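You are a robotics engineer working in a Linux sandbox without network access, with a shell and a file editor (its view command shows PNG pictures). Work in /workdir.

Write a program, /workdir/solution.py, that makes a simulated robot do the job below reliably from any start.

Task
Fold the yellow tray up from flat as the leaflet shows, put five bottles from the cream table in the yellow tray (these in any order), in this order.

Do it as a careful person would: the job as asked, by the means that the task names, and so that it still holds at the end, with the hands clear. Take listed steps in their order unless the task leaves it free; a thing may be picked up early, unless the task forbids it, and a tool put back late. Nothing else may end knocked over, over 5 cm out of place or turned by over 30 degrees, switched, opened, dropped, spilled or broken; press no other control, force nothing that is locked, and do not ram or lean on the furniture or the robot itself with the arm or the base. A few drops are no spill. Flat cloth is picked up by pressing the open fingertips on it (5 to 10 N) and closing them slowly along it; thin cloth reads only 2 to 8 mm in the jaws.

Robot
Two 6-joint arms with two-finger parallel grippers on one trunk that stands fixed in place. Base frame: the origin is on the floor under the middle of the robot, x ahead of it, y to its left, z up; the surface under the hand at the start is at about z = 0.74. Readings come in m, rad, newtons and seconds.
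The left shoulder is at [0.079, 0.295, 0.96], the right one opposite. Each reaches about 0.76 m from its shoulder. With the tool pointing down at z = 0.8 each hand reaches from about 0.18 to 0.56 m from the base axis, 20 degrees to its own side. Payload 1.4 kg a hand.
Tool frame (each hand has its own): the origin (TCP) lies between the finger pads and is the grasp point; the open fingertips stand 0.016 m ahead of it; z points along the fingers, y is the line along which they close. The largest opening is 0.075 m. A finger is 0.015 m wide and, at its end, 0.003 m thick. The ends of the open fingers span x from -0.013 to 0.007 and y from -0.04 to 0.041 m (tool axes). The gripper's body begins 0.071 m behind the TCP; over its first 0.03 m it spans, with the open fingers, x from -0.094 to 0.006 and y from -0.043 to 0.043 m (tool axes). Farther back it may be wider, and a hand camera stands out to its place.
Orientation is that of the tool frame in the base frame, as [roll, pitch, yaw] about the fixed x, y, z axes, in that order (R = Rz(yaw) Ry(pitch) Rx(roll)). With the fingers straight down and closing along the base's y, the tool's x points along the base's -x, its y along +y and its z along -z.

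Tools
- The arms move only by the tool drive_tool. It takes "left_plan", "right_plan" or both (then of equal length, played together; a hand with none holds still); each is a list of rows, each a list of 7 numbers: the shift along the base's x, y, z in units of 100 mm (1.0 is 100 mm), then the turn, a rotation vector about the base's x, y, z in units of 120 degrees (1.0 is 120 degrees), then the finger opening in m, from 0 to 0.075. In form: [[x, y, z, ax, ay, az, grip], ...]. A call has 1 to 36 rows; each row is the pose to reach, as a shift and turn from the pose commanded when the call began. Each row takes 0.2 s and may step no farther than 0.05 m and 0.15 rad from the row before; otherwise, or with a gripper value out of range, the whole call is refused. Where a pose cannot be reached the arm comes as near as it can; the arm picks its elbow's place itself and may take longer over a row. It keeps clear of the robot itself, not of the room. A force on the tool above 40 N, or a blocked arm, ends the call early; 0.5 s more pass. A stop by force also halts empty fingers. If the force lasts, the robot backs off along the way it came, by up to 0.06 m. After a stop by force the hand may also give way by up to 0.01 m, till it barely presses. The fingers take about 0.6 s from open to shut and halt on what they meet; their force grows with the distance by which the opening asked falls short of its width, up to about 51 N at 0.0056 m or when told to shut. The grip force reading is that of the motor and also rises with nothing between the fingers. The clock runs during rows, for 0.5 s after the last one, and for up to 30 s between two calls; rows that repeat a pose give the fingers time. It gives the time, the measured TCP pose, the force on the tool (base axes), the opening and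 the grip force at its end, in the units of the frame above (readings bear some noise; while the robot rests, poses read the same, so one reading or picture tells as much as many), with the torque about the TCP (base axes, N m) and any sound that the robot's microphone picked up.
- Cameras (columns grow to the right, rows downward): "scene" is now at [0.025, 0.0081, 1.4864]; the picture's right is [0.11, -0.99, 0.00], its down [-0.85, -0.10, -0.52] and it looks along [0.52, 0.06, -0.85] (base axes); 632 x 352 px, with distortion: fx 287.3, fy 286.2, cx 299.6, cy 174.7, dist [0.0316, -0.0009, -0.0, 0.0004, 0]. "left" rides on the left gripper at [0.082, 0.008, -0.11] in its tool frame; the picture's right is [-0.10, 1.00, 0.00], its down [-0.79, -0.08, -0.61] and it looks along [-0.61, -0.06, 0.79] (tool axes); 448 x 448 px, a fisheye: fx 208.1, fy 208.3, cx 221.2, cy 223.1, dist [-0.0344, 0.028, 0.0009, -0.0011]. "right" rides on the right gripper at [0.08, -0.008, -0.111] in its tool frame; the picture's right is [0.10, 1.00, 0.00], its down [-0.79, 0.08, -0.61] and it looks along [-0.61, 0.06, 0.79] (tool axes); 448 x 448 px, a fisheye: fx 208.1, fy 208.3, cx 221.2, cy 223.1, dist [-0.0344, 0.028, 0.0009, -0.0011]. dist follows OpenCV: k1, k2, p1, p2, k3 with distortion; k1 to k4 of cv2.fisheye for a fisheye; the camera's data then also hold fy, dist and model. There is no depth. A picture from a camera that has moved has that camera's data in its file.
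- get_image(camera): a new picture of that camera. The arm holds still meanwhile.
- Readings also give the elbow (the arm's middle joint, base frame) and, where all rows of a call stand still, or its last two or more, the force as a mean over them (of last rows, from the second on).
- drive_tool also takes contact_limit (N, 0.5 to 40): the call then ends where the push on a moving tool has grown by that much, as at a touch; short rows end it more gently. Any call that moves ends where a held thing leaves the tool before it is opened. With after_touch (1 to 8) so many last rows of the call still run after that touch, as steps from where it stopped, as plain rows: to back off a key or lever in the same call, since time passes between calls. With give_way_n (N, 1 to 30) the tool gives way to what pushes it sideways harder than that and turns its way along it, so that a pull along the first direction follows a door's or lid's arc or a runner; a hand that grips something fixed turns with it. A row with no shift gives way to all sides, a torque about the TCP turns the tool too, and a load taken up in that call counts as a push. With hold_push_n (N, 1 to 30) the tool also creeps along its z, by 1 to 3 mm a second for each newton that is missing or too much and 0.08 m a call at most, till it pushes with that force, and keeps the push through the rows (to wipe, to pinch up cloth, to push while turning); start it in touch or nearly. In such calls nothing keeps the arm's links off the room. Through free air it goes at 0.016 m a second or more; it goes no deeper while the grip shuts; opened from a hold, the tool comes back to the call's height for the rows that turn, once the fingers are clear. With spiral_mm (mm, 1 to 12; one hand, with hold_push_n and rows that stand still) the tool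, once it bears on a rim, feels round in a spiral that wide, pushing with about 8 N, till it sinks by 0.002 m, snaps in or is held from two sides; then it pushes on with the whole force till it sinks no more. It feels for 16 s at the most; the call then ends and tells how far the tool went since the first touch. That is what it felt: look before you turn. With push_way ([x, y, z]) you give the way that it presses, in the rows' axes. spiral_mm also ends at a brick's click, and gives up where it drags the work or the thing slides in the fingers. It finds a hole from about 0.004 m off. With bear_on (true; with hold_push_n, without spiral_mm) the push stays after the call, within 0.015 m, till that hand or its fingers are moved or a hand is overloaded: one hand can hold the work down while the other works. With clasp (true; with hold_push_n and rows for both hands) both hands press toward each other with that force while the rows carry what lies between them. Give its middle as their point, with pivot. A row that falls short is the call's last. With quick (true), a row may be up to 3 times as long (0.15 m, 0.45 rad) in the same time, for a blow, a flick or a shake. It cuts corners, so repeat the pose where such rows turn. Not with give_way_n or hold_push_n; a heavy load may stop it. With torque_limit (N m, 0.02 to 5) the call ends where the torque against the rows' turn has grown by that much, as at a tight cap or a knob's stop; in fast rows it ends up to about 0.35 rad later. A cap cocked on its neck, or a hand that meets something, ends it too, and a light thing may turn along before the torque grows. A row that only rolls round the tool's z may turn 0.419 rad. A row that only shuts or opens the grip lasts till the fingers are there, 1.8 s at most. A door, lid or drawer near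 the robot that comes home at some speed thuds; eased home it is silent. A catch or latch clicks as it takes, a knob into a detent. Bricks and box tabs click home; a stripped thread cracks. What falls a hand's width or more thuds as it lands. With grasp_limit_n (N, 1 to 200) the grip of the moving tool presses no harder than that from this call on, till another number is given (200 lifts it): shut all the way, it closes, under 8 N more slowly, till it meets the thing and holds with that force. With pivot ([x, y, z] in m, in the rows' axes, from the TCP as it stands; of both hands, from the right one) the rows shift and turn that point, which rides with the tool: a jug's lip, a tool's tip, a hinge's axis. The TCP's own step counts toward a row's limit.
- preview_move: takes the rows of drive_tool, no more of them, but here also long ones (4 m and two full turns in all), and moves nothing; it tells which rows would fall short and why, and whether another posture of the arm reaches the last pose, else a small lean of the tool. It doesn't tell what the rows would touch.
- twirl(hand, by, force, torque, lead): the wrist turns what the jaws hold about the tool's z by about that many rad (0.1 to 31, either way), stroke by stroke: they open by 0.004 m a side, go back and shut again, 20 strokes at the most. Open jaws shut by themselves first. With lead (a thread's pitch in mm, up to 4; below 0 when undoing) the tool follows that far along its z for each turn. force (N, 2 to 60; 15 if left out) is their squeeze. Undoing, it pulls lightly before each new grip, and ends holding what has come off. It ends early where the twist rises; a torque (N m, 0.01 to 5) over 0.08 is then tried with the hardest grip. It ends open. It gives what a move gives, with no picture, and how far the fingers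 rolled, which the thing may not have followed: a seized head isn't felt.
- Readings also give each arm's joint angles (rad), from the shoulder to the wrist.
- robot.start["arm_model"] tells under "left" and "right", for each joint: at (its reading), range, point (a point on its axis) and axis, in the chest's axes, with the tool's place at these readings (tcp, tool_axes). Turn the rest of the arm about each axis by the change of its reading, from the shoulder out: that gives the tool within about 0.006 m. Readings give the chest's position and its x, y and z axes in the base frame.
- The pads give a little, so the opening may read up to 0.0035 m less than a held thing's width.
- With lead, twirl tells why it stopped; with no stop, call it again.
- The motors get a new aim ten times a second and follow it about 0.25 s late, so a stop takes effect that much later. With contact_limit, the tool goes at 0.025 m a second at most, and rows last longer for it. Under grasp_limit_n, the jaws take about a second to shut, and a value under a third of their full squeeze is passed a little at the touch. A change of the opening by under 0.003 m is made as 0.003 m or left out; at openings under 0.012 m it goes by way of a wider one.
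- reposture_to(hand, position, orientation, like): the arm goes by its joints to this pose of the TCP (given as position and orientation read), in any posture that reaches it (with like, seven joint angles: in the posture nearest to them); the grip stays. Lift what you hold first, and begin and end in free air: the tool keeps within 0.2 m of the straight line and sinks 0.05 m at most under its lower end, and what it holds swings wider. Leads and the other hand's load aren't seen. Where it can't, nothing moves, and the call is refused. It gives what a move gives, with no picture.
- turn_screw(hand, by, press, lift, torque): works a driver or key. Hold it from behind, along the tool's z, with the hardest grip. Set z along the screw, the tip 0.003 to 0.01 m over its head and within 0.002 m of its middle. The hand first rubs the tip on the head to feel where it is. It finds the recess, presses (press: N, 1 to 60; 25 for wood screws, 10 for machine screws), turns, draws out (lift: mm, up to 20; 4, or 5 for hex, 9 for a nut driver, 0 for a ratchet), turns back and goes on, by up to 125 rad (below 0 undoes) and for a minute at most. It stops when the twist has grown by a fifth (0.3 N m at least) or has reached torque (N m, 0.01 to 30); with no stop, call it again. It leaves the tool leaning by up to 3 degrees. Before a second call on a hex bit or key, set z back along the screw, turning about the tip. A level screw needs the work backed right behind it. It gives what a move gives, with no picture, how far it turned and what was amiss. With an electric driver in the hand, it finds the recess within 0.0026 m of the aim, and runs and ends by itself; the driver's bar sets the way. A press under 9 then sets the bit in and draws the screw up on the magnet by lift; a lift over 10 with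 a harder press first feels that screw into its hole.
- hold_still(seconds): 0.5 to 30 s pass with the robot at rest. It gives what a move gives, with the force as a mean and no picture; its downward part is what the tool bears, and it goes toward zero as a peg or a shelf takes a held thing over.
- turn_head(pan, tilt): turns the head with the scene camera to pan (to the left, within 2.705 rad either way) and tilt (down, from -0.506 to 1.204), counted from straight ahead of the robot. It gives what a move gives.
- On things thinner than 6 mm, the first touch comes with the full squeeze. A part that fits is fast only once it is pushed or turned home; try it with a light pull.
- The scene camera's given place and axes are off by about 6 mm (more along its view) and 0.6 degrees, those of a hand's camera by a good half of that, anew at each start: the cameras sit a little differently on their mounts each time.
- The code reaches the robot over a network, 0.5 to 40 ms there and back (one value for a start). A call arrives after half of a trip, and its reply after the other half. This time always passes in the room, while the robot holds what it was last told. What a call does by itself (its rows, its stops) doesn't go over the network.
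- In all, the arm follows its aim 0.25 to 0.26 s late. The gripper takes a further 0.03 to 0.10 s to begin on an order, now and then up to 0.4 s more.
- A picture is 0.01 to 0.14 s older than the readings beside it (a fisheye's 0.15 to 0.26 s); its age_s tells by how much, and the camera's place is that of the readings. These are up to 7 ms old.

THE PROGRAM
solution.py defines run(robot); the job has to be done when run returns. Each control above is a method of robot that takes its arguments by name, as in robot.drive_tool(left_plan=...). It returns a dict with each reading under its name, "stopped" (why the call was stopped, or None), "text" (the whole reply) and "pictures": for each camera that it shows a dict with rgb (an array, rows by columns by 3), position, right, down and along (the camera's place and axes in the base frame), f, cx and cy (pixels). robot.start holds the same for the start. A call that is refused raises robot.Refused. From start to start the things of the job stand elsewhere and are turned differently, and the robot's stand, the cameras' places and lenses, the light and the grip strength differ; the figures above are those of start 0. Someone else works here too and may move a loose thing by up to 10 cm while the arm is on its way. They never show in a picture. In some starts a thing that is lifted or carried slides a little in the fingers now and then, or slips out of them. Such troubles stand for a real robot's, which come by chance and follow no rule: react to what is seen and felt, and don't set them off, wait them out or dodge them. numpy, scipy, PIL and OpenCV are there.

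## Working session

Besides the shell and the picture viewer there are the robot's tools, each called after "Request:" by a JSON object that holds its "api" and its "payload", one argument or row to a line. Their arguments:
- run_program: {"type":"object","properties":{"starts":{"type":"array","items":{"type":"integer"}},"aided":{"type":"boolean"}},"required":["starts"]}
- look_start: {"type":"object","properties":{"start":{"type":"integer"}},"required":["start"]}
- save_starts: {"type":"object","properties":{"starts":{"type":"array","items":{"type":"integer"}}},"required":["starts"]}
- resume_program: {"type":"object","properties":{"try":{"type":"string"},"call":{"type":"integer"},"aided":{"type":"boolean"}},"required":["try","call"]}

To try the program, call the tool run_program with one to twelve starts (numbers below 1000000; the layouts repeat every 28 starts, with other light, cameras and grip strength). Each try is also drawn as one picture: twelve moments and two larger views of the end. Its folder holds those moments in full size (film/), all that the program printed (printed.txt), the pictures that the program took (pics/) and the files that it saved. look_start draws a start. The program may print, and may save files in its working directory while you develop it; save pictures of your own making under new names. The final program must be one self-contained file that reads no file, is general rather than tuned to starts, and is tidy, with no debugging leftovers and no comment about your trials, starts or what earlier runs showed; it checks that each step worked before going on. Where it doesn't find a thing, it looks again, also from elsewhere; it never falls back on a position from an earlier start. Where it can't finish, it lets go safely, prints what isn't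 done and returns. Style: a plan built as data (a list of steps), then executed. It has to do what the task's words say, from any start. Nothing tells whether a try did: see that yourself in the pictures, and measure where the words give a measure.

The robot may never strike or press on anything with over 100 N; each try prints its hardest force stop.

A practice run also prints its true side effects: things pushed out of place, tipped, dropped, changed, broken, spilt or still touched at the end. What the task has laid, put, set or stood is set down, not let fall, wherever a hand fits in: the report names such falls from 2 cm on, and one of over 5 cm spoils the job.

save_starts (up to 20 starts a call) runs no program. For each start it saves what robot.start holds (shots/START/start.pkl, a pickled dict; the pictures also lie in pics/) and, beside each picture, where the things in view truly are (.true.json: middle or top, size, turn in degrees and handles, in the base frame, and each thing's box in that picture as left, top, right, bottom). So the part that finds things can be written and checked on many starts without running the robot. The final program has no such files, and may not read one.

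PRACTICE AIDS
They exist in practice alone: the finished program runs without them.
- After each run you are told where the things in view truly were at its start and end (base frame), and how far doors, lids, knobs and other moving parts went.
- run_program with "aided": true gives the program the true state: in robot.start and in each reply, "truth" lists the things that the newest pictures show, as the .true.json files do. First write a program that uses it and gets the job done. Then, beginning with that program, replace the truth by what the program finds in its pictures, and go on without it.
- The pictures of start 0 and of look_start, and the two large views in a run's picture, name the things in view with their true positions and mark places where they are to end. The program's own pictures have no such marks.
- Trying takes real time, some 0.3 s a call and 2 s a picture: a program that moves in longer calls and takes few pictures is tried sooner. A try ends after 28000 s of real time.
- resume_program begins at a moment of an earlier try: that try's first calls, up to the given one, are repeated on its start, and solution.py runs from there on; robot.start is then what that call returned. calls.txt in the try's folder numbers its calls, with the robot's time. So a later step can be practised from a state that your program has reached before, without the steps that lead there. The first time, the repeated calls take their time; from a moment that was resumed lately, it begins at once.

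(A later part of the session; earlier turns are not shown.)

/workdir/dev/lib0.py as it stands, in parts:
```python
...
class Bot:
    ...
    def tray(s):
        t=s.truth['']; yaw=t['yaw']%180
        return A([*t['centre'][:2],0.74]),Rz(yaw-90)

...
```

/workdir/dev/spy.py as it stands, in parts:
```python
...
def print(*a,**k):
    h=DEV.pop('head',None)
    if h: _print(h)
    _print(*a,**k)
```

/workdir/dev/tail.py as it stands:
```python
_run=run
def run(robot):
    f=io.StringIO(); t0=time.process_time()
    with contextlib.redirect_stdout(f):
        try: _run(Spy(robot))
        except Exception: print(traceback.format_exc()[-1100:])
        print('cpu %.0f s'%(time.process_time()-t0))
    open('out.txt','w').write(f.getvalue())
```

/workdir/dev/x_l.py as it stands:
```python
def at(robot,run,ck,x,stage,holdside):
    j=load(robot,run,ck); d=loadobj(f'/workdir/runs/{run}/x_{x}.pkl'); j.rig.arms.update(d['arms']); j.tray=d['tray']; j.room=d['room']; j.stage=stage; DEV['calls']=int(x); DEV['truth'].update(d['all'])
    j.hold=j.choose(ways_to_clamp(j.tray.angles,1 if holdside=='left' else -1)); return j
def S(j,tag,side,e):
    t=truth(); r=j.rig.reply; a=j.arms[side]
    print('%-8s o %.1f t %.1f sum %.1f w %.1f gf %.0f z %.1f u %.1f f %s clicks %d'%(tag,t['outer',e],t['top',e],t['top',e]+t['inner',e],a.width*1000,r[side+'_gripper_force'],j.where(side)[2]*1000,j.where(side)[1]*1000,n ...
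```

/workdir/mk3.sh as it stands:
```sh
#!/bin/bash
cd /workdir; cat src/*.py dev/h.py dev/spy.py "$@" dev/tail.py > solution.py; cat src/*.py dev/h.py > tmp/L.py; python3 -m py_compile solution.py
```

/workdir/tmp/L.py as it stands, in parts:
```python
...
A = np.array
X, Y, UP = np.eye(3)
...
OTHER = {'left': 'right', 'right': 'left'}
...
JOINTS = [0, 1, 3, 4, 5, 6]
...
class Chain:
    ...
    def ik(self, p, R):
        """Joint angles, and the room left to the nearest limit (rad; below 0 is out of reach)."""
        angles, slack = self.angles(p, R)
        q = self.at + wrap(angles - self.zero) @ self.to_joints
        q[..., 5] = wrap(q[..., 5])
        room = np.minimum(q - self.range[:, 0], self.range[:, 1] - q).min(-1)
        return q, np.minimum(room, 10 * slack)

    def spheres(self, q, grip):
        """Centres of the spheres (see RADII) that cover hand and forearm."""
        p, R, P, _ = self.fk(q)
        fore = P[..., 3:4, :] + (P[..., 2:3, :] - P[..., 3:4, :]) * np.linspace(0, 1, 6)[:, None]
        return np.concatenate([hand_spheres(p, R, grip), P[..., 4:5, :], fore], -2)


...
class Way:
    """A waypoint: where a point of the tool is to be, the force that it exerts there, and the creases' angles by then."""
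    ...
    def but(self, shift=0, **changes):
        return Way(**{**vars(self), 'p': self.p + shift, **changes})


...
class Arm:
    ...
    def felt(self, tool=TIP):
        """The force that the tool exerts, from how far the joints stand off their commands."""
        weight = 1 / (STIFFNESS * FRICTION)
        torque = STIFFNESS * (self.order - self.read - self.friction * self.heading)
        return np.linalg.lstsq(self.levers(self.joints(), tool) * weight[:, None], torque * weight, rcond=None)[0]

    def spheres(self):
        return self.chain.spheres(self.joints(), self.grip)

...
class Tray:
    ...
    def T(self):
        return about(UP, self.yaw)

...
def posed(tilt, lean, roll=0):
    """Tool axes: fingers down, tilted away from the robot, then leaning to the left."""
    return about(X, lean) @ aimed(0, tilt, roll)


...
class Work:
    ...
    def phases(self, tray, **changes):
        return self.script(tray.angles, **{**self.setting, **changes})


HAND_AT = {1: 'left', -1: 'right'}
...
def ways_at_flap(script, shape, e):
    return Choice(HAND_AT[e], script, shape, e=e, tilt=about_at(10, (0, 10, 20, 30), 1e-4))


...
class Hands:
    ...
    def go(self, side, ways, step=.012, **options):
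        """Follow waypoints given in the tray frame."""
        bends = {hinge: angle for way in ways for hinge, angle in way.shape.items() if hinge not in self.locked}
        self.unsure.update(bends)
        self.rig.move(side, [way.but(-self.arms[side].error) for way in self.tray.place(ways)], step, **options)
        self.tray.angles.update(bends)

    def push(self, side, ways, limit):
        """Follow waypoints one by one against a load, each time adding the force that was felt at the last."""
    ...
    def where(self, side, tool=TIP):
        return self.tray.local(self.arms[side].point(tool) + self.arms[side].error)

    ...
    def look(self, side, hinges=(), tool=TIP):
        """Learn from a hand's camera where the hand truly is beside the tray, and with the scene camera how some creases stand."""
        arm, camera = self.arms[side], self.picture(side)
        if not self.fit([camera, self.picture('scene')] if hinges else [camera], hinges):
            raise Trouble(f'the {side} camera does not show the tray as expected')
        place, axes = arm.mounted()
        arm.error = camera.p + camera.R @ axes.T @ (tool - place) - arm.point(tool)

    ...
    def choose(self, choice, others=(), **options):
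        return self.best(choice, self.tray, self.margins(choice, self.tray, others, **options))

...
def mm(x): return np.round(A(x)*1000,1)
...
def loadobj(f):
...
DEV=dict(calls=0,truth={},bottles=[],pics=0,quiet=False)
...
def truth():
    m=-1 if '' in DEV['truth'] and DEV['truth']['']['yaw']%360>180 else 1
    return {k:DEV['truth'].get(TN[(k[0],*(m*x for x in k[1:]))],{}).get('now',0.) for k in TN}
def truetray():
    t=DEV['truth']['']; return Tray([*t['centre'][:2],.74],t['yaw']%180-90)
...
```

```bash
cd /workdir; for d in runs/084_*; do echo "== $(basename $d)"; grep -E "TROUBLE|ALL DONE|GAVE|Error|note:|FAIL" $d/out.txt | grep -v "click, click" | sed 's/ | .*//' | cut -c1-130; done
```

```text
== 084_start10
!! TROUBLE 11 call 289 the right hand met too much resistance
!! TROUBLE 11 call 313 the right hand met too much resistance
!! TROUBLE 11 call 333 the right hand met too much resistance
  fit 341 FAIL [[100, 33]] moved [0. 0.] 0.0 
!! TROUBLE 11 call 341 the left camera does not show the tray as expected
GAVE UP
== 084_start11
!! TROUBLE 11 call 288 the right hand met too much resistance
!! TROUBLE 11 call 327 the end does not close flat
!! TROUBLE 11 call 366 the end does not close flat
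!! TROUBLE 11 call 405 the end does not close flat
GAVE UP
== 084_start12
!! TROUBLE 11 call 298 the right hand met too much resistance
!! TROUBLE 11 call 318 the right hand met too much resistance
!! TROUBLE 11 call 338 the right hand met too much resistance
!! TROUBLE 11 call 377 the end does not close flat
GAVE UP
== 084_start13
ALL DONE t 906.7 mishaps 0
== 084_start15
!! TROUBLE 10 call 249 the left hand met too much resistance
!! TROUBLE 10 call 268 the left hand met too much resistance
!! TROUBLE 10 call 287 the left hand met too much resistance
!! TROUBLE 10 call 306 the left hand met too much resistance
GAVE UP
== 084_start16
!! TROUBLE 6 call 217 the right hand had no room to fold ear
!! TROUBLE 10 call 330 the tabs did not click home
   note: 354 ['left hand out of reach, approached as far as the arm can: row 2 (row 2: the arm would meet the other arm; short by 
!! TROUBLE 10 call 354 the left arm was stopped: out of reach
   note: 357 ['right hand out of reach, approached as far as the arm can: row 2 (row 2: the arm would meet the other arm; short by
!! TROUBLE 0 call 357 the right arm was stopped: out of reach
!! TROUBLE 10 call 385 the left hand met too much resistance
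   note: 406 ['left hand out of reach, approached as far as the arm can: row 3 (row 3: the arm would meet the other arm; short by 
!! TROUBLE 10 call 406 the left arm was stopped: out of reach
GAVE UP
== 084_start17
!! TROUBLE 11 call 354 the tabs did not click home
!! TROUBLE 11 call 385 the right hand met too much resistance
!! TROUBLE 11 call 405 the right hand met too much resistance
!! TROUBLE 11 call 424 the right hand met too much resistance
GAVE UP
== 084_start18
!! TROUBLE 6 call 162 the right hand had no room to fold ear
!! TROUBLE 10 call 288 the end does not close flat
!! TROUBLE 10 call 327 the end does not close flat
!! TROUBLE 10 call 366 the end does not close flat
!! TROUBLE 10 call 405 the end does not close flat
GAVE UP
== 084_start20
!! TROUBLE 11 call 292 the end does not close flat
!! TROUBLE 11 call 317 the right hand met too much resistance
!! TROUBLE 11 call 356 the end does not close flat
!! TROUBLE 11 call 395 the end does not close flat
GAVE UP
== 084_start21
!! TROUBLE 10 call 264 the left hand met too much resistance
!! TROUBLE 10 call 294 the left hand met too much resistance
!! TROUBLE 10 call 325 the left hand met too much resistance
   note: 327 ['right hand out of reach, approached as far as the arm can: row 2 (row 2: the arm would meet the other arm; short by
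!! TROUBLE 0 call 327 the right arm was stopped: out of reach
   note: 328 ['right hand out of reach, approached as far as the arm can: row 1 (row 1: the arm would meet the other arm; short by
!! TROUBLE 0 call 328 the right arm was stopped: out of reach
   note: 329 ['right hand out of reach, approached as far as the arm can: row 1 (row 1: the arm would meet the other arm; short by
!! TROUBLE 0 call 329 the right arm was stopped: out of reach
   note: 330 ['right hand out of reach, approached as far as the arm can: row 1 (row 1: the arm would meet the other arm; short by
!! TROUBLE 0 call 330 the right arm was stopped: out of reach
GAVE UP
== 084_start22
!! TROUBLE 11 call 287 the right hand met too much resistance
!! TROUBLE 11 call 312 the right hand met too much resistance
!! TROUBLE 11 call 339 the right hand met too much resistance
!! TROUBLE 11 call 359 the right hand met too much resistance
GAVE UP
== 084_start23
!! TROUBLE 1 call 118 the left hand had no room to stroke
   note: 151 ['stopped in row 8 (left hand): the held thing left the tool; the commanded pose is now the measured one']
!! TROUBLE 2 call 151 the left arm was stopped: stopped in row 8 (left hand): the held thing left the tool; the commanded pose is 
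   note: 177 ['stopped in row 6 (right hand): the held thing left the tool; the commanded pose is now the measured one']
!! TROUBLE 2 call 179 the right arm was stopped: stopped in row 6 (right hand): the held thing left the tool; the commanded pose i
!! TROUBLE 10 call 413 the end does not close flat
!! TROUBLE 10 call 440 the left hand met too much resistance
!! TROUBLE 10 call 468 the left hand met too much resistance
!! TROUBLE 10 call 507 the end does not close flat
GAVE UP
```

```bash
cd /workdir && for s in 10 11 12 15 13; do f=runs/084_start$s/out.txt; echo "== $s"; awk '/^## 1[01] /{p=1} /TROUBLE/{if(p){print substr($0,1,60); exit}} /^## 12/{exit} p' $f | grep -v "^  bottles" | sed 's/  */ /g' | cut -c1-110 | awk '/roll_end/{buf=""} {buf=buf "\n" $0} END{print buf}' | head -32; done
```

```text
== 10

 > 282 right roll_end {'tilt': 10} m8
 fit 284 OK [[98, 77]] moved [0.7 0. ] -1.3 | 
 go 285 lag [-1.2 -2.7 1.1] f [ 0.2 0.8 -0.4] w 0.0115 t-=61 i-=61
 go 286 lag [ 0.7 -3.8 2.9] f [ 0.2 2.4 -2.5] w 0.0115 o-=53
 go 287 lag [ 0.9 -0.3 7.4] f [ 0.3 3.8 -4.4] w 0.0225 e+-=97
 go 288 lag [ 0.9 0.4 11.1] f [ 0.8 7.3 -9.5] w 0.0338 t-=65 i-=57
 go 289 lag [ 1. 2.5 15.2] f [ 1.4 11.1 -15.3] w 0.044 o-=50 t-=73 i-=47
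!! TROUBLE 11 call 289 the right hand met too much resistanc
== 11

 > 281 right roll_end {'tilt': 10} m8
 fit 283 OK [[86, 70]] moved [-1.1 -0.2] -0.6 | 
 go 284 lag [-0.4 -0.7 1.2] f [ 0.3 0.8 -1.1] w 0.0182 
 go 285 lag [-1.2 -1.8 4.5] f [ 0.7 1.6 -2.1] w 0.0182 o-=64 t-=66 i-=53
 go 286 lag [-1.7 -1.8 7.7] f [ 1.8 4.1 -6.4] w 0.0264 t-=70 i-=48
 go 287 lag [-1.1 -2.3 10.1] f [ 3. 7.2 -11.7] w 0.0363 o-=61 t-=81 i-=35
 go 288 lag [10.5 -2.6 10.9] f [ 3. 9.5 -14.5] w 0.0455 o-=56 t-=96 i-=16
!! TROUBLE 11 call 288 the right hand met too much resistanc
== 12

 > 290 right roll_end {'tilt': 10} m8
 fit 292 OK [[92, 76]] moved [-1.1 -2. ] 0.1 | 
 go 293 lag [ 0.7 -1.1 0.6] f [ 0.2 1.2 -1.5] w 0.0139 
 go 294 lag [-0.2 -3.8 4.1] f [ 0.7 3.1 -3.5] w 0.0139 o-=61 t-=61 i-=59
 go 295 lag [-0.2 6.5 11.1] f [ 1.6 4.5 -6.8] w 0.025 o-=74 t-=69 i-=50
 go 296 lag [ 0.6 18.7 17.4] f [ 2.5 3.8 -9.3] w 0.0343 e+-=89 o-=87 t-=80
 go 297 lag [ 2.8 18.7 21.5] f [ 3.4 3.8 -12.4] w 0.0444 t-=86
 go 298 lag [ 2.1 22.1 25.8] f [ 4.5 4.1 -15.8] w 0.0547 t-=98
!! TROUBLE 11 call 298 the right hand met too much resistanc
== 15

 > 242 left roll_end {'tilt': 10} m8
 fit 244 OK [[99, 93]] moved [-1.1 -3.3] -0.3 | 
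 go 245 lag [-1. 1.1 5.3] f [ 0.9 -1.5 -2.2] w 0.0131 t+=55 i+=60
 go 246 lag [-3.5 2. 6.8] f [ 1.4 -2.3 -3.7] w 0.0131 e++=102 o+=65 t+=61 i+=53
 go 247 lag [-1.1 -6.3 12.3] f [ 2.6 -2.9 -7.6] w 0.0237 e++=114 o+=74 t+=67 i+=47
 go 248 lag [ -1.4 -10.4 16.4] f [ 4.2 -3.2 -11.9] w 0.0338 e++=121 o+=78 t+=76 i+=39
 go 249 lag [ -0.1 -10.1 21.8] f [ 6. -4.4 -17.8] w 0.0439 t+=80 i+=35
!! TROUBLE 10 call 249 the left hand met too much resistance
== 13

 > 259 right roll_end {'tilt': 20} m6
 fit 261 OK [[87, 67]] moved [-2.6 1.8] 0.4 | 
 go 262 lag [ 0.9 -0.8 0.2] f [ 0.3 0.6 -0.9] w 0.0103 
 go 263 lag [-2.8 -2. -3.4] f [-0.1 -0.2 0.9] w 0.0103 
 go 264 lag [-1.6 -0.6 -1.6] f [-0.2 -0.4 1.5] w 0.0173 o-=49
 go 265 lag [-0.4 -1.5 1.6] f [0.4 0.5 0.4] w 0.0304 e--=88 o-=61
 go 266 lag [0.9 1. 1.8] f [0.1 0.1 0.8] w 0.0421 o-=73 t-=4 i-=3
 go 267 lag [ 1.5 -4.4 1.4] f [-0.2 0.8 0.9] w 0.0549 e+-=89 o-=83
 go 268 lag [ 2.1 -1.1 2.5] f [-0.2 1.3 0.2] w 0.0234 e--=90 o-=90
 go 269 lag [ 1.9 -1.9 3.2] f [-0.3 1.7 -0. ] w 0.0298 t-=9 i-=7
 go 270 lag [ 2.3 -2. 5.7] f [-0.5 2.1 -0.3] w 0.0367 t-=14 i-=11
 go 271 lag [ 1.9 -1.8 6.1] f [ 0.1 3.4 -2.9] w 0.0421 t-=23
 go 272 lag [1.7 4.1 3.2] f [-0.4 2.4 -1.7] w 0.0474 t-=42 i-=13
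 go 273 lag [1.9 4.6 3.8] f [-0.8 1.7 -1.3] w 0.0503 t-=51
 go 274 lag [1.8 4.4 7.4] f [-0.9 1.2 -1.4] w 0.0548 t-=58
 go 275 lag [1.7 4.2 7.6] f [-0.6 1.3 -3. ] w 0.0574 t-=67
 go 276 lag [-0.4 4.7 2.2] f [-0.4 0.8 -3.6] w 0.0576 t-=86 i-=11
 go 277 lag [-1.8 3.4 -3.5] f [-1.4 -0.7 0.1] w 0.0576 t-=100 i-=16
 go 278 lag [0.1 4.9 3.6] f [-1. -0.9 -1.4] w 0.0548 
 go 279 lag [-0.6 5.1 6.4] f [-1.2 -1.8 -0.2] w 0.0481 i-=22
 go 280 lag [ 0.3 5.4 10.7] f [-0.4 -1.7 -2.9] w 0.0385 i-=26
 go 281 lag [ 1.4 2.2 10.4] f [ 0.3 -1.3 -5.3] w 0.0256 i-=45
 go 282 lag [ 3.8 5.9 11.3] f [ 1.1 0.3 -5. ] w 0.034 i-=41
 go 283 lag [ 2.6 5. 10.8] f [-0. -0.3 -0.3] w 0.0089 t-=71 i-=109
 go 284 lag [ 3.2 4.9 10.5] f [ 0.1 -0.3 -0.9] w 0.0102 t-=78 i-=101
 go 285 lag [ 3. 4.6 11.3] f [ 0. -0.2 -0.7] w 0.0089 
 go 286 lag [ 3. 5.3 11. ] f [ 0.3 -0.2 -1.2] w 0.0109 
 note: 287 ['heard: click, click']
 go 287 lag [1.1 0. 4.2] f [ 0.3 0.2 -1.2] w 0.0 t-=83 i-=96
 go 288 lag [-4.8 -0.8 2.1] f [ 0. -0.3 -17.9] w 0.0 t-=93 i-=86
 go 289 lag [-10.3 -10.1 -26.2] f [-1.4 -0.5 13.7] w 0.0301 
```

```bash
cd /workdir && cat > dev/latchlog.py <<'EOF'
import re,sys,glob
# first latch attempt of each end in each run
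for d in sorted(glob.glob('/workdir/runs/'+sys.argv[1])):
    L=open(d+'/out.txt').read().split('\n'); st={}; step=None; seen=set(); i=0; rows=[]
    for k,l in enumerate(L):
        if l.startswith('## '): step=int(l.split()[1])
        m=re.match(r' *go (\d+) lag \[(.*?)\] f \[(.*?)\] w ([\d.e-]+) ?(.*)',l)
        tail=m[5] if m else l.split('|')[-1] if l.strip().startswith('fit') else ''
        for a,b in re.findall(r'([a-z][+-]+)=(-?\d+)',tail): st[a]=int(b)
        if ' roll_end' in l or ' latch' in l: rows.append(('hdr',step,l))
        if 'heard' in l: rows.append(('click',step,l))
        if m and step in(10,11):
            e='+' if step==10 else '-'; rows.append(('go',step,(int(m[1]),[float(x) for x in m[2].split()],[float(x) for x in m[3].split()],float(m[4])*1000,*(st.get(n+e,0) for n in 'oti'))))
    for step in (10,11):
        R=[r for r in rows if r[1]==step]; H=[k for k,r in enumerate(R) if r[0]=='hdr']
        if not H: continue
        R=R[H[0]:H[1] if len(H)>1 else None]; hdr=R[0][2].split("'tilt': ")[1]; out=[]; n=0
        for r in R[1:]:
            if r[0]=='click': out.append('CLICK'); continue
            n+=1
            if n>=int(sys.argv[2]) and n<=27: c,lag,f,w,o,t,i=r[2]; out.append('[w%.1f %d/%d/%d u%.0f z%.0f]'%(w,o,t,i,lag[1]*(1 if step==10 else -1),lag[2]))
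        print(d.split('start')[1],step,hdr,R[1][2][0],' '.join(out))
EOF
python3 dev/latchlog.py '084_*' 20
```

```text
Traceback (most recent call last):
  File "/workdir/dev/latchlog.py", line 17, in <module>
    R=R[H[0]:H[1] if len(H)>1 else None]; hdr=R[0][2].split("'tilt': ")[1]; out=[]; n=0
                                              ~~~~~~~~~~~~~~~~~~~~~~~~~^^^
IndexError: list index out of range
```

```bash
cd /workdir && sed -i "s/H=\[k for k,r in enumerate(R) if r\[0\]=='hdr'\]/H=[k for k,r in enumerate(R) if r[0]=='hdr' and 'tilt' in r[2]]/; s/if ' roll_end' in l or ' latch' in l:/if l.startswith(' > ') and (' roll_end' in l or ' latch' in l):/" dev/latchlog.py; python3 dev/latchlog.py '084_*' 20
```

```text
10 10 10} m7 212 [w26.0 88/99/53 u5 z1] [w34.0 88/99/48 u2 z3] [w8.5 90/76/104 u1 z3] [w9.7 90/78/101 u1 z3] [w8.5 90/78/101 u1 z2] [w10.5 90/78/99 u1 z2] [w0.0 90/78/99 u-2 z1] CLICK [w0.0 90/81/99 u-17 z-40]
10 11 10} m8 253 [w26.0 90/100/52 u1 z4] [w33.0 90/98/44 u-6 z7] [w8.8 90/70/110 u-6 z6] [w10.0 90/70/109 u-7 z6] [w8.8 90/70/109 u-6 z6] [w10.7 90/70/109 u-6 z6] [w0.0 51/57/64 u-1 z1] [w0.0 51/57/64 u1 z-1]
11 10 10} m8 199 [w25.4 90/98/48 u2 z2] [w34.3 90/98/44 u-1 z4] [w8.6 90/70/110 u-0 z2] [w9.9 90/70/110 u-0 z2] [w8.6 90/70/110 u-0 z2] [w10.6 90/70/107 u-1 z2] [w0.0 90/70/107 u-2 z-0] [w0.0 90/70/107 u-3 z-1]
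11 11 10} m8 252 [w25.7 90/99/48 u3 z3] [w32.3 90/99/44 u1 z6] [w13.9 90/75/95 u-4 z7] [w13.5 90/75/97 u-4 z7] [w8.6 90/70/110 u-1 z7] [w10.6 90/70/110 u-1 z6] [w0.0 52/58/63 u1 z-1] [w0.0 52/58/66 u3 z-1]
12 10 10} m8 208 [w25.4 90/99/48 u1 z2] [w34.8 90/99/43 u-1 z4] [w8.6 90/70/110 u-2 z4] [w10.1 90/70/109 u-2 z-1] [w8.6 90/75/105 u-1 z-1] [w10.8 90/75/103 u-1 z-1] [w0.0 90/77/103 u-3 z-1] CLICK [w0.0 90/95/86 u-6 z-5]
12 11 10} m8 249 [w25.7 90/100/49 u-4 z2] [w34.8 90/100/38 u-6 z9] [w13.2 90/76/94 u-10 z8] [w12.7 90/74/97 u-10 z8] [w8.9 90/70/110 u-9 z8] [w10.8 90/70/108 u-9 z8] [w0.0 90/70/108 u0 z2] [w0.0 90/70/108 u2 z-0]
13 10 10} m8 194 [w25.8 90/98/53 u5 z-1] [w34.2 89/98/47 u1 z2] [w8.5 89/71/110 u-0 z2] [w10.0 89/71/110 u-1 z0] [w8.5 89/71/110 u-1 z0] [w10.6 89/71/110 u-1 z0] [w0.0 89/71/110 u-1 z-1] [w0.0 89/71/110 u-14 z-44]
13 11 20} m6 262 [w25.6 90/100/45 u-2 z10] [w34.0 90/100/41 u-6 z11] [w8.9 90/71/109 u-5 z11] [w10.2 90/78/101 u-5 z10] [w8.9 90/78/101 u-5 z11] [w10.9 90/78/101 u-5 z11] CLICK [w0.0 90/83/96 u-0 z4] [w0.0 90/93/86 u1 z2]
15 10 10} m8 213 [w23.2 91/99/54 u5 z4] [w34.7 88/99/47 u1 z4] [w8.5 90/67/113 u-2 z2] [w10.1 90/70/108 u-2 z1] [w8.5 90/70/108 u-2 z1] [w10.6 90/70/108 u-2 z-0] [w0.0 90/70/108 u2 z2] [w0.0 90/70/108 u6 z5]
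16 10 10} m8 277 [w25.5 90/98/44 u4 z5] [w31.5 90/98/44 u2 z6] [w8.3 90/69/111 u1 z7] [w10.4 90/69/108 u-0 z2] [w8.6 90/69/110 u0 z2] [w10.4 90/69/110 u0 z-0] [w0.0 90/69/110 u-3 z0] [w0.0 90/69/109 u-4 z-4]
17 10 10} m8 236 [w25.7 90/99/52 u4 z1] [w34.5 90/99/47 u0 z3] [w8.5 90/68/112 u-2 z4] [w10.9 90/68/107 u-3 z2] [w8.6 90/73/107 u-2 z2] [w10.7 90/70/108 u-2 z1] [w0.0 90/70/108 u-2 z1] [w0.0 90/70/108 u-15 z-40]
17 11 30} m7 301 [w25.4 89/100/56 u1 z-1] [w32.6 89/100/49 u-2 z4] [w8.6 89/71/110 u-2 z3] [w10.1 89/71/110 u-3 z3] [w8.6 89/71/110 u-3 z3] [w10.7 89/71/110 u-2 z3] [w0.0 89/71/110 u-2 z2] [w0.0 89/71/108 u-2 z-1]
18 10 10} m8 220 [w23.8 90/98/51 u3 z4] [w34.0 90/98/44 u0 z4] [w8.5 90/70/110 u-0 z4] [w10.1 90/70/110 u-0 z1] [w8.5 90/68/112 u0 z1] [w11.7 90/68/105 u-2 z1] [w0.0 90/68/105 u-2 z-1] [w0.0 90/70/105 u-5 z-2]
20 10 10} m8 227 [w25.5 90/100/51 u2 z-0] [w33.8 90/100/45 u-2 z3] [w8.5 90/76/104 u-3 z1] [w9.9 90/79/101 u-4 z1] [w8.5 90/79/101 u-4 z1] [w10.8 90/79/99 u-4 z0] [w0.0 90/79/99 u-1 z1] CLICK [w0.0 90/81/99 u-16 z-46]
20 11 30} m8 268 [w25.3 90/99/39 u-1 z10] [w32.2 90/99/36 u-4 z15] [w14.7 89/85/79 u-9 z14] [w14.5 89/83/82 u-8 z14] [w14.0 89/83/84 u-8 z14] [w14.0 89/81/85 u-8 z14] [w67.9 52/57/48 u0 z-1] [w2.3 52/57/48 u2 z-2]
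21 10 20} m8 206 [w25.3 89/99/50 u3 z4] [w34.6 89/99/44 u0 z6] [w8.6 89/68/112 u-0 z7] [w10.6 89/68/107 u-0 z8] [w8.6 89/70/110 u-0 z8] [w10.6 89/70/110 u-0 z8] [w0.0 89/70/110 u-2 z-0] [w0.0 89/70/110 u-3 z-2]
22 10 10} m8 197 [w23.8 90/99/54 u5 z3] [w34.3 90/99/47 u3 z4] [w8.5 90/71/109 u2 z4] [w10.0 90/71/109 u1 z5] [w8.5 90/71/109 u2 z5] [w10.5 90/70/109 u1 z5] [w0.0 90/70/109 u-2 z-0] [w0.0 90/70/109 u-16 z-39]
22 11 10} m8 250 [w25.7 89/99/45 u3 z5] [w34.3 89/99/40 u-0 z7] [w14.5 90/76/90 u-5 z8] [w14.5 90/76/92 u-5 z9] [w8.5 90/69/111 u-3 z9] [w12.5 90/72/100 u-4 z9] [w0.0 50/58/60 u-1 z0] [w0.0 50/60/63 u-0 z-4]
23 10 10} m8 357 [w25.6 88/57/94 u1 z2] [w31.4 88/53/92 u-1 z6] [w8.4 90/60/120 u-2 z5] [w10.2 90/57/120 u-3 z3] [w8.4 90/57/122 u-2 z3] [w10.8 90/54/122 u-3 z3] [w0.0 51/33/79 u-0 z2] [w0.0 51/36/88 u-2 z-4]
```

```bash
cd /workdir; ls dev | tr '\n' ' '; grep -l "grasp_limit_n" dev/*.py | tr '\n' ' '
```

```text
bench.py cam0.py dry.py e1.py e10.py e11.py e12.py e13.py e14.py e15.py e16.py e17.py e18.py e19.py e2.py e20.py e21.py e22.py e3.py e4.py e5.py e6.py e7.py e8.py e9.py ed.py fit0.py h.py latchlog.py lib0.py lib1.py lib2.py mon.sh mont.py quiet.py spy.py t1.py t10.py t11.py t12.py t13.py t14.py t15.py t16.py t17.py t18.py t19.py t2.py t20.py t21.py t22.py t23.py t3.py t30.py t4.py t5.py t6.py t7.py t8.py t9.py tail.py tips.py tops.py tray0.py u.py x0.py x1.py x2.py x3.py x4.py x5.py x_l.py x_roll.py y0.py y1.py y2.py z1.py z2.py z3.py zr.py dev/x1.py dev/y1.py dev/y2.py dev/zr.py 
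```

```bash
cd /workdir && for s in 15 20 23 10; do grep -A1 "roll_end" runs/084_start$s/out.txt | grep -E "^ >|fit" | head -6 | cut -c1-50 | tr '\n' ' '; echo; done; ls runs/084_start15/ck*; cat > dev/x_m.py <<'EOF'
CASES=[('084_start15','9','212',1),('084_start20','10','267',-1),('084_start23','9','356',1),('084_start10','10','252',-1)]
def auto(robot):
    q=np.r_[A(robot.start['left_joint angles'])[JOINTS],A(robot.start['right_joint angles'])[JOINTS]]
    def dist(c):
        a=loadobj(f'/workdir/runs/{c[0]}/x_{c[2]}.pkl')['arms']; return abs(np.r_[a['left'].read,a['right'].read]-q).max()
    c=min(CASES,key=dist); e=c[3]; j=at(robot,*c[:3],e,HAND_AT[-e]); DEV['loud']=False; DEV['keep']=False; print(c,dist(c))
    side=HAND_AT[e]; w=j.choose(ways_at_flap(roll_end,j.tray.angles,e),[j.arms[OTHER[side]].spheres()]); j.look(side); print(w.setting)
    return j,side,e,w
def S(j,tag,side,e):
    t=truth(); r=j.rig.reply; a=j.arms[side]; tt=truetray()
    print('%-8s %.1f/%.1f/%.1f w %.1f gf %.0f z %.1f u %.1f f %s tray %s clicks %d'%(tag,t['outer',e],t['top',e],t['top',e]+t['inner',e],a.width*1000,r[side+'_gripper_force'],j.where(side)[2]*1000,j.where(side)[1]*1000*e,np.round(a.felt()@j.tray.T*[1,e,1]),mm(tt.centre[:2]),j.rig.clicks))
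EOF
cat > dev/zr.py <<'EOF'
def run(robot):
    j,side,e,w=auto(robot); P=w.phases(j.tray); arm=j.arms[side]
    j.go(side,P['near']+P['behind']); j.push(side,P['push'],16); S(j,'rolled',side,e)
    w.script=latch; P=w.phases(j.tray); low=P['squeeze'][-1].but(-UP*.002)
    j.go(side,[p.but(-UP*.002) for p in P['straddle']]); S(j,'straddle',side,e)
    for out,down in ((5,10),(8,16)):
        j.go(side,[low.but(rows=1),low.but(rows=5)],grasp_limit_n=200); S(j,'squeeze',side,e)
        d=low.but(force=e*Y*out-UP*down)
        j.go(side,[d.but(rows=3)]); S(j,'load',side,e)
        j.go(side,[d.but(grip=.013,rows=1),d.but(grip=.013,rows=2)]); S(j,'drag',side,e)
        j.go(side,[d.but(grip=.013,rows=4)]); S(j,'drag',side,e)
        j.go(side,[low.but(grip=.016,rows=3)]); S(j,'unload',side,e)
        if j.rig.clicks>j.heard: break
    j.go(side,[low.but(grip=.03,rows=2),low.but(UP*.06,grip=.03)]); S(j,'above',side,e)
EOF
./mk3.sh dev/x_l.py dev/x_m.py dev/zr.py
```

```text
 > 210 left roll_end {'tilt': 10} m8   fit 212 OK [[81, 68]] moved [-0.2  0.2] -1.3  |   > 242 left roll_end {'tilt': 10} m8   fit 244 OK [[99, 93]] moved [-1.1 -3.3] -0.3  |   > 261 left roll_end {'tilt': 10} m8   fit 263 OK [[78, 69]] moved [-8.4 -0.3] -0.3  |  
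 > 224 left roll_end {'tilt': 10} m8   fit 226 OK [[73, 59]] moved [-0.9  3.6] -1.6  |   > 265 right roll_end {'tilt': 30} m8   fit 267 OK [[87, 71]] moved [-4.4 -4. ] 1.5  |   > 304 right roll_end {'tilt': 20} m8   fit 306 OK [[110, 86]] moved [-9.9  0.4] 0.3  |  
 > 354 left roll_end {'tilt': 10} m8   fit 356 OK [[81, 70]] moved [-0.6  2.1] -0.3  |   > 386 left roll_end {'tilt': 10} m8   fit 388 OK [[85, 75]] moved [-1.1 -3.8] 1.3  |   > 425 left roll_end {'tilt': 10} m8   fit 427 OK [[125, 71]] moved [-4.2 -1.9] -0.2  | 
 > 209 left roll_end {'tilt': 10} m7   fit 211 OK [[63, 46]] moved [-1.8 -0. ] -0.3  |   > 250 right roll_end {'tilt': 10} m8   fit 252 OK [[89, 61]] moved [-9.5 -2.7] 1.2  |   > 282 right roll_end {'tilt': 10} m8   fit 284 OK [[98, 77]] moved [0.7 0. ] -1.3  |  
runs/084_start15/ck_0.pkl
runs/084_start15/ck_1.pkl
runs/084_start15/ck_2.pkl
runs/084_start15/ck_3.pkl
runs/084_start15/ck_4.pkl
runs/084_start15/ck_5.pkl
runs/084_start15/ck_6.pkl
runs/084_start15/ck_7.pkl
runs/084_start15/ck_8.pkl
runs/084_start15/ck_9.pkl
```

Request:
{"api": "resume_program", "payload": {
  "try": "084_start15",
  "call": 212,
  "aided": true
}}

```text
start 15: the program ran to its end; ended at 606 s after 1 calls; force stops 0; side effects: stall tray is still touched; stall tray front is still touched; picture: runs/085_start15/film.png
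truly, at the start (base frame, m): yellow tray middle [0.511, 0.031, 0.741], turned -85.0 degrees; bottle middle [0.599, 0.306, 0.778], turned 94.0 degrees; yellow tray inside top [0.515, 0.031, 0.743], turned -85.0 degrees; bottle middle [0.339, -0.227, 0.778], turned 158.0 degrees; bottle middle [0.472, 0.334, 0.778], turned -7.0 degrees; bottle middle [0.512, -0.271, 0.778], turned -123.0 degrees; bottle middle [0.412, 0.365, 0.778], turned -89.0 degrees; yellow tray right front ear middle [0.432, -0.117, 0.741], turned to 0.0 degrees (shut 90.0, open 0.0); yellow tray left front ear middle [0.407, 0.163, 0.741], turned to 0.0 degrees (shut 90.0, open 0.0); yellow tray front wall middle [0.419, 0.023, 0.741], turned to 0.0 degrees (shut 90.0, open 0.0); yellow tray left inner wall middle [0.494, 0.222, 0.741], turned to 0.0 degrees (shut 90.0, open 0.0); yellow tray left wall top middle [0.497, 0.195, 0.741], turned to 0.0 degrees (shut 90.0, open 0.0); yellow tray left outer wall middle [0.499, 0.168, 0.741], turned to 0.0 degrees (shut 90.0, open 0.0); yellow tray right outer wall middle [0.523, -0.106, 0.741], turned to 0.0 degrees (shut 90.0, open 0.0); yellow tray right wall top middle [0.526, -0.133, 0.741], turned to 0.0 degrees (shut 90.0, open 0.0); yellow tray right inner wall middle [0.528, -0.16, 0.741], turned to 0.0 degrees (shut 90.0, open 0.0)
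truly, at the end (base frame, m): yellow tray middle [0.44, 0.049, 0.741], turned -82.0 degrees; bottle middle [0.511, 0.304, 0.778], turned -2.0 degrees; yellow tray inside top [0.444, 0.049, 0.743], turned -82.0 degrees; bottle middle [0.303, 0.33, 0.778], turned -119.0 degrees; bottle middle [0.599, 0.306, 0.778], turned 94.0 degrees; bottle middle [0.339, -0.227, 0.778], turned 158.0 degrees; yellow tray front wall middle [0.371, 0.039, 0.766], turned to 88.9 degrees (shut 90.0, open 0.0); yellow tray left inner wall middle [0.417, 0.22, 0.792], turned to 1.4 degrees (shut 90.0, open 0.0); yellow tray right front ear middle [0.416, -0.067, 0.765], turned to 86.7 degrees (shut 90.0, open 0.0); yellow tray left wall top middle [0.419, 0.2, 0.774], turned to 1.4 degrees (shut 90.0, open 0.0); yellow tray right outer wall middle [0.457, -0.083, 0.756], turned to 36.8 degrees (shut 90.0, open 0.0); yellow tray left outer wall middle [0.422, 0.179, 0.757], turned to 39.5 degrees (shut 90.0, open 0.0); yellow tray right wall top middle [0.46, -0.104, 0.772], turned to 1.1 degrees (shut 90.0, open 0.0); yellow tray right back ear middle [0.498, -0.056, 0.77], turned to 87.2 degrees (shut 90.0, open 0.0); yellow tray left front ear middle [0.386, 0.154, 0.765], turned to 87.3 degrees (shut 90.0, open 0.0); yellow tray left back ear middle [0.468, 0.165, 0.77], turned to 86.9 degrees (shut 90.0, open 0.0)
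truly, parts that move: yellow tray right front ear turns from 90 (shut) to 0 (open) degrees: 0 at the start, 0 to 129.2 on the way, 86.7 at the end; yellow tray left front ear turns from 90 (shut) to 0 (open) degrees: 0 at the start, 0 to 132.1 on the way, 87.3 at the end; yellow tray front wall turns from 90 (shut) to 0 (open) degrees: 0 at the start, 0 to 91.9 on the way, 88.9 at the end; yellow tray left inner wall turns from 90 (shut) to 0 (open) degrees: 0 at the start, 0 to 7.5 on the way, 1.4 at the end; yellow tray left wall top turns from 90 (shut) to 0 (open) degrees: 0 at the start, 0 to 8.6 on the way, 1.4 at the end; yellow tray left outer wall turns from 90 (shut) to 0 (open) degrees: 0 at the start, 0 to 39.5 on the way, 39.5 at the end; yellow tray right outer wall turns from 90 (shut) to 0 (open) degrees: 0 at the start, 0 to 38.8 on the way, 36.8 at the end; yellow tray right wall top turns from 90 (shut) to 0 (open) degrees: 0 at the start, 0 to 8.1 on the way, 1.1 at the end
```

```bash
cd /workdir; cat $(ls -d runs/* | sort -V | tail -1)/out.txt
```

```text
('084_start15', '9', '212', 1) 0.0
  fit 213 FAIL [[66, 24]] moved [0. 0.] 0.0  | 
Traceback (most recent call last):
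  File "solution.py", line 2124, in run
    try: _run(Spy(robot))
         ~~~~^^^^^^^^^^^^
  File "solution.py", line 2107, in run
    j,side,e,w=auto(robot); P=w.phases(j.tray); arm=j.arms[side]
               ~~~~^^^^^^^
  File "solution.py", line 2101, in auto
    side=HAND_AT[e]; w=j.choose(ways_at_flap(roll_end,j.tray.angles,e),[j.arms[OTHER[side]].spheres()]); j.look(side); print(w.setting)
                                                                                                         ~~~~~~^^^^^^
  File "solution.py", line 1366, in look
    raise Trouble(f'the {side} camera does not show the tray as expected')
<run_path>.Trouble: the left camera does not show the tray as expected

cpu 0 s
```

```bash
cd /workdir && sed -i "s/DEV\['loud'\]=False; DEV\['keep'\]=False; print(c,dist(c))/DEV['loud']=False; DEV['keep']=False; print(c,dist(c)); j.rig.reply=robot.start/" dev/x_m.py; ./mk3.sh dev/x_l.py dev/x_m.py dev/zr.py; sed -n 208,214p runs/084_start15/calls.txt | cut -c1-150
```

```text
208 603.1 s drive_tool
209 603.1 s get_image
210 603.2 s get_image
211 605.7 s drive_tool
212 605.7 s get_image
213 607.4 s drive_tool
214 608.3 s drive_tool
```

Request:
{"api": "resume_program", "payload": {
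  "try": "084_start15",
  "call": 212,
  "aided": true
}}

```text
start 15: the program ran to its end; ended at 638 s after 28 calls; force stops 0; side effects: stall tray is still touched; stall tray front is still touched; picture: runs/086_start15/film.png
truly, at the start (base frame, m): yellow tray middle [0.511, 0.031, 0.741], turned -85.0 degrees; bottle middle [0.599, 0.306, 0.778], turned 94.0 degrees; yellow tray inside top [0.515, 0.031, 0.743], turned -85.0 degrees; bottle middle [0.339, -0.227, 0.778], turned 158.0 degrees; bottle middle [0.472, 0.334, 0.778], turned -7.0 degrees; bottle middle [0.512, -0.271, 0.778], turned -123.0 degrees; bottle middle [0.412, 0.365, 0.778], turned -89.0 degrees; yellow tray right front ear middle [0.432, -0.117, 0.741], turned to 0.0 degrees (shut 90.0, open 0.0); yellow tray left front ear middle [0.407, 0.163, 0.741], turned to 0.0 degrees (shut 90.0, open 0.0); yellow tray front wall middle [0.419, 0.023, 0.741], turned to 0.0 degrees (shut 90.0, open 0.0); yellow tray left inner wall middle [0.494, 0.222, 0.741], turned to 0.0 degrees (shut 90.0, open 0.0); yellow tray left wall top middle [0.497, 0.195, 0.741], turned to 0.0 degrees (shut 90.0, open 0.0); yellow tray left outer wall middle [0.499, 0.168, 0.741], turned to 0.0 degrees (shut 90.0, open 0.0); yellow tray right outer wall middle [0.523, -0.106, 0.741], turned to 0.0 degrees (shut 90.0, open 0.0); yellow tray right wall top middle [0.526, -0.133, 0.741], turned to 0.0 degrees (shut 90.0, open 0.0); yellow tray right inner wall middle [0.528, -0.16, 0.741], turned to 0.0 degrees (shut 90.0, open 0.0)
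truly, at the end (base frame, m): yellow tray middle [0.44, 0.051, 0.741], turned -82.0 degrees; bottle middle [0.511, 0.304, 0.778], turned -2.0 degrees; yellow tray inside top [0.444, 0.051, 0.743], turned -82.0 degrees; bottle middle [0.303, 0.33, 0.778], turned -119.0 degrees; bottle middle [0.599, 0.306, 0.778], turned 94.0 degrees; bottle middle [0.339, -0.227, 0.778], turned 158.0 degrees; yellow tray left wall top middle [0.424, 0.16, 0.79], turned to 80.8 degrees (shut 90.0, open 0.0); yellow tray front wall middle [0.371, 0.041, 0.766], turned to 88.9 degrees (shut 90.0, open 0.0); yellow tray left inner wall middle [0.425, 0.156, 0.767], turned to 98.2 degrees (shut 90.0, open 0.0); yellow tray right front ear middle [0.417, -0.065, 0.765], turned to 86.6 degrees (shut 90.0, open 0.0); yellow tray left outer wall middle [0.424, 0.163, 0.766], turned to 89.5 degrees (shut 90.0, open 0.0); yellow tray left front ear middle [0.386, 0.154, 0.765], turned to 89.6 degrees (shut 90.0, open 0.0); yellow tray left back ear middle [0.463, 0.165, 0.766], turned to 89.6 degrees (shut 90.0, open 0.0); yellow tray right outer wall middle [0.458, -0.081, 0.756], turned to 36.7 degrees (shut 90.0, open 0.0); yellow tray right wall top middle [0.461, -0.102, 0.772], turned to 1.1 degrees (shut 90.0, open 0.0); yellow tray right back ear middle [0.494, -0.054, 0.766], turned to 87.1 degrees (shut 90.0, open 0.0)
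truly, parts that move: yellow tray right front ear turns from 90 (shut) to 0 (open) degrees: 0 at the start, 0 to 86.7 on the way, 86.6 at the end; yellow tray left front ear turns from 90 (shut) to 0 (open) degrees: 0 at the start, 0 to 101.9 on the way, 89.6 at the end; yellow tray front wall turns from 90 (shut) to 0 (open) degrees: 0 at the start, 0 to 88.9 on the way, 88.9 at the end; yellow tray left inner wall turns from 90 (shut) to 0 (open) degrees: 0 at the start, 0 to 109.1 on the way, 98.2 at the end; yellow tray left wall top turns from 90 (shut) to 0 (open) degrees: 0 at the start, 0 to 98.9 on the way, 80.8 at the end; yellow tray left outer wall turns from 90 (shut) to 0 (open) degrees: 0 at the start, 0 to 91 on the way, 89.5 at the end; yellow tray right outer wall turns from 90 (shut) to 0 (open) degrees: 0 at the start, 0 to 36.8 on the way, 36.7 at the end; yellow tray right wall top turns from 90 (shut) to 0 (open) degrees: 0 at the start, 0 to 1.1 on the way, 1.1 at the end
```

```bash
cd /workdir; cat $(ls -d runs/* | sort -V | tail -1)/out.txt
```

```text
('084_start15', '9', '212', 1) 0.0
{'e': 1, 'tilt': 10}
rolled   90.3/98.9/148.0 w 25.8 gf 1 z 26.4 u 105.5 f [ 0.  1. -3.] tray [440.  49.] clicks 0
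straddle 90.1/98.6/146.9 w 33.4 gf 1 z 15.3 u 98.8 f [-0. -0. -0.] tray [440.  49.] clicks 0
squeeze  89.9/71.0/180.1 w 8.5 gf 52 z 14.2 u 108.4 f [-0.  0.  0.] tray [440.  48.] clicks 0
load     89.9/71.1/180.1 w 8.5 gf 52 z 13.7 u 112.4 f [ -0.   5. -10.] tray [440.  48.] clicks 0
   note: 237 ['heard: click, click']
drag     89.6/81.0/180.5 w 12.9 gf 2 z 6.2 u 116.5 f [-1.  5. -5.] tray [440.  51.] clicks 1
drag     89.6/81.0/180.5 w 12.9 gf 3 z 6.2 u 116.5 f [-1.  5. -5.] tray [440.  51.] clicks 1
unload   89.5/80.8/179.0 w 15.9 gf 0 z 8.6 u 112.1 f [-1.  0.  4.] tray [440.  51.] clicks 1
above    89.5/80.8/179.0 w 29.9 gf 0 z 72.1 u 111.8 f [-0. -0. -0.] tray [440.  51.] clicks 1
cpu 0 s
```

```bash
cd /workdir && cat > dev/zr.py <<'EOF'
def run(robot):
    j,side,e,w=auto(robot); P=w.phases(j.tray); arm=j.arms[side]
    j.go(side,P['near']+P['behind']); j.push(side,P['push'],16); S(j,'rolled',side,e)
    w.script=latch; P=w.phases(j.tray); low=P['squeeze'][-1].but(-UP*.002)
    j.go(side,[p.but(-UP*.002) for p in P['straddle']]); S(j,'straddle',side,e)
    for out,down in ((5,10),(5,10),(5,10)):
        j.go(side,[low.but(rows=1),low.but(rows=5)],grasp_limit_n=200); S(j,'squeeze',side,e)
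        d=low.but(force=e*Y*out-UP*down); g=arm.width+.0045; shift=j.where(side)[1]-low.p[1]
        j.go(side,[d.but(rows=3),d.but(grip=g,rows=1),d.but(grip=g,rows=3)]); S(j,'drag',side,e)
        j.go(side,[low.but(grip=g,rows=3)]); S(j,'unload',side,e)
        if j.rig.clicks>j.heard: break
    j.go(side,[low.but(grip=.03,rows=2),low.but(UP*.06,grip=.03)]); S(j,'above',side,e)
    j.look(side); S(j,'looked',side,e)
    for roll in (90,-90): print(roll,arm.chain.ik(j.tray.at([0,e*.109,.068]),j.tray.T@posed(0,0,roll))[1])
    r=Way([0,e*.109,.052],posed(0,0,90*e),0,rows=2)
    j.go(side,[r.but(UP*.02)]); j.go(side,[r.but(UP*.004,rows=3)]); S(j,'over',side,e)
    miss=(r.p-j.where(side))*Y
    for f in (10,15,20,25):
        j.go(side,[r.but(miss,force=-f*UP,rows=2),r.but(miss,force=-f*UP)]); S(j,'press%d'%f,side,e)
    j.go(side,[r.but(rows=3),r.but(UP*.03)]); S(j,'left',side,e)
EOF
./mk3.sh dev/x_l.py dev/x_m.py dev/zr.py
```

```text
(no output)
```

Request:
{"api": "resume_program", "payload": {
  "try": "084_start20",
  "call": 267,
  "aided": true
}}

```text
start 20: the program ran to its end; ended at 773 s after 30 calls; force stops 0; side effects: stall tray is still touched; stall tray front is still touched; picture: runs/087_start20/film.png
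truly, at the start (base frame, m): yellow tray middle [0.517, 0.173, 0.741], turned -84.0 degrees; bottle middle [0.402, -0.033, 0.778], turned -170.0 degrees; yellow tray inside top [0.521, 0.174, 0.743], turned -84.0 degrees; bottle middle [0.425, 0.432, 0.778], turned -124.0 degrees; bottle middle [0.728, 0.407, 0.778], turned 106.0 degrees; bottle middle [0.635, -0.069, 0.778], turned -105.0 degrees; bottle middle [0.489, 0.489, 0.778], turned 1.0 degrees; yellow tray left front ear middle [0.412, 0.304, 0.741], turned to 0.0 degrees (shut 90.0, open 0.0); yellow tray right front ear middle [0.44, 0.024, 0.741], turned to 0.0 degrees (shut 90.0, open 0.0); yellow tray front wall middle [0.425, 0.164, 0.741], turned to 0.0 degrees (shut 90.0, open 0.0); yellow tray left outer wall middle [0.504, 0.31, 0.741], turned to 0.0 degrees (shut 90.0, open 0.0); yellow tray left wall top middle [0.501, 0.337, 0.741], turned to 0.0 degrees (shut 90.0, open 0.0); yellow tray left inner wall middle [0.499, 0.364, 0.741], turned to 0.0 degrees (shut 90.0, open 0.0); yellow tray right wall top middle [0.534, 0.009, 0.741], turned to 0.0 degrees (shut 90.0, open 0.0); yellow tray right inner wall middle [0.536, -0.018, 0.741], turned to 0.0 degrees (shut 90.0, open 0.0); yellow tray right outer wall middle [0.531, 0.036, 0.741], turned to 0.0 degrees (shut 90.0, open 0.0)
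truly, at the end (base frame, m): yellow tray middle [0.484, 0.168, 0.741], turned -93.0 degrees; bottle middle [0.424, 0.487, 0.778], turned -137.0 degrees; yellow tray inside top [0.488, 0.168, 0.743], turned -93.0 degrees; bottle middle [0.502, -0.169, 0.778], turned 157.0 degrees; bottle middle [0.582, 0.487, 0.778], turned 22.0 degrees; bottle middle [0.635, -0.069, 0.778], turned -105.0 degrees; bottle middle [0.728, 0.407, 0.778], turned 106.0 degrees; yellow tray right wall top middle [0.477, 0.058, 0.79], turned to 81.4 degrees (shut 90.0, open 0.0); yellow tray left front ear middle [0.453, 0.28, 0.763], turned to 89.6 degrees (shut 90.0, open 0.0); yellow tray right inner wall middle [0.478, 0.062, 0.767], turned to 97.7 degrees (shut 90.0, open 0.0); yellow tray right outer wall middle [0.477, 0.055, 0.766], turned to 89.5 degrees (shut 90.0, open 0.0); yellow tray right front ear middle [0.44, 0.06, 0.763], turned to 89.6 degrees (shut 90.0, open 0.0); yellow tray front wall middle [0.416, 0.172, 0.766], turned to 91.6 degrees (shut 90.0, open 0.0); yellow tray right back ear middle [0.516, 0.056, 0.765], turned to 89.6 degrees (shut 90.0, open 0.0); yellow tray left inner wall middle [0.49, 0.274, 0.767], turned to 97.9 degrees (shut 90.0, open 0.0); yellow tray left outer wall middle [0.491, 0.281, 0.766], turned to 89.5 degrees (shut 90.0, open 0.0)
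truly, parts that move: yellow tray left front ear turns from 90 (shut) to 0 (open) degrees: 0 at the start, 0 to 131.8 on the way, 89.6 at the end; yellow tray right front ear turns from 90 (shut) to 0 (open) degrees: 0 at the start, 0 to 128.8 on the way, 89.6 at the end; yellow tray front wall turns from 90 (shut) to 0 (open) degrees: 0 at the start, 0 to 92 on the way, 91.6 at the end; yellow tray left outer wall turns from 90 (shut) to 0 (open) degrees: 0 at the start, -0.2 to 90.7 on the way, 89.5 at the end; yellow tray left wall top turns from 90 (shut) to 0 (open) degrees: 0 at the start, 0 to 99.6 on the way, 81.1 at the end; yellow tray left inner wall turns from 90 (shut) to 0 (open) degrees: 0 at the start, 0 to 103.9 on the way, 97.9 at the end; yellow tray right wall top turns from 90 (shut) to 0 (open) degrees: 0 at the start, 0 to 99.9 on the way, 81.4 at the end; yellow tray right inner wall turns from 90 (shut) to 0 (open) degrees: 0 at the start, 0 to 110 on the way, 97.7 at the end
```

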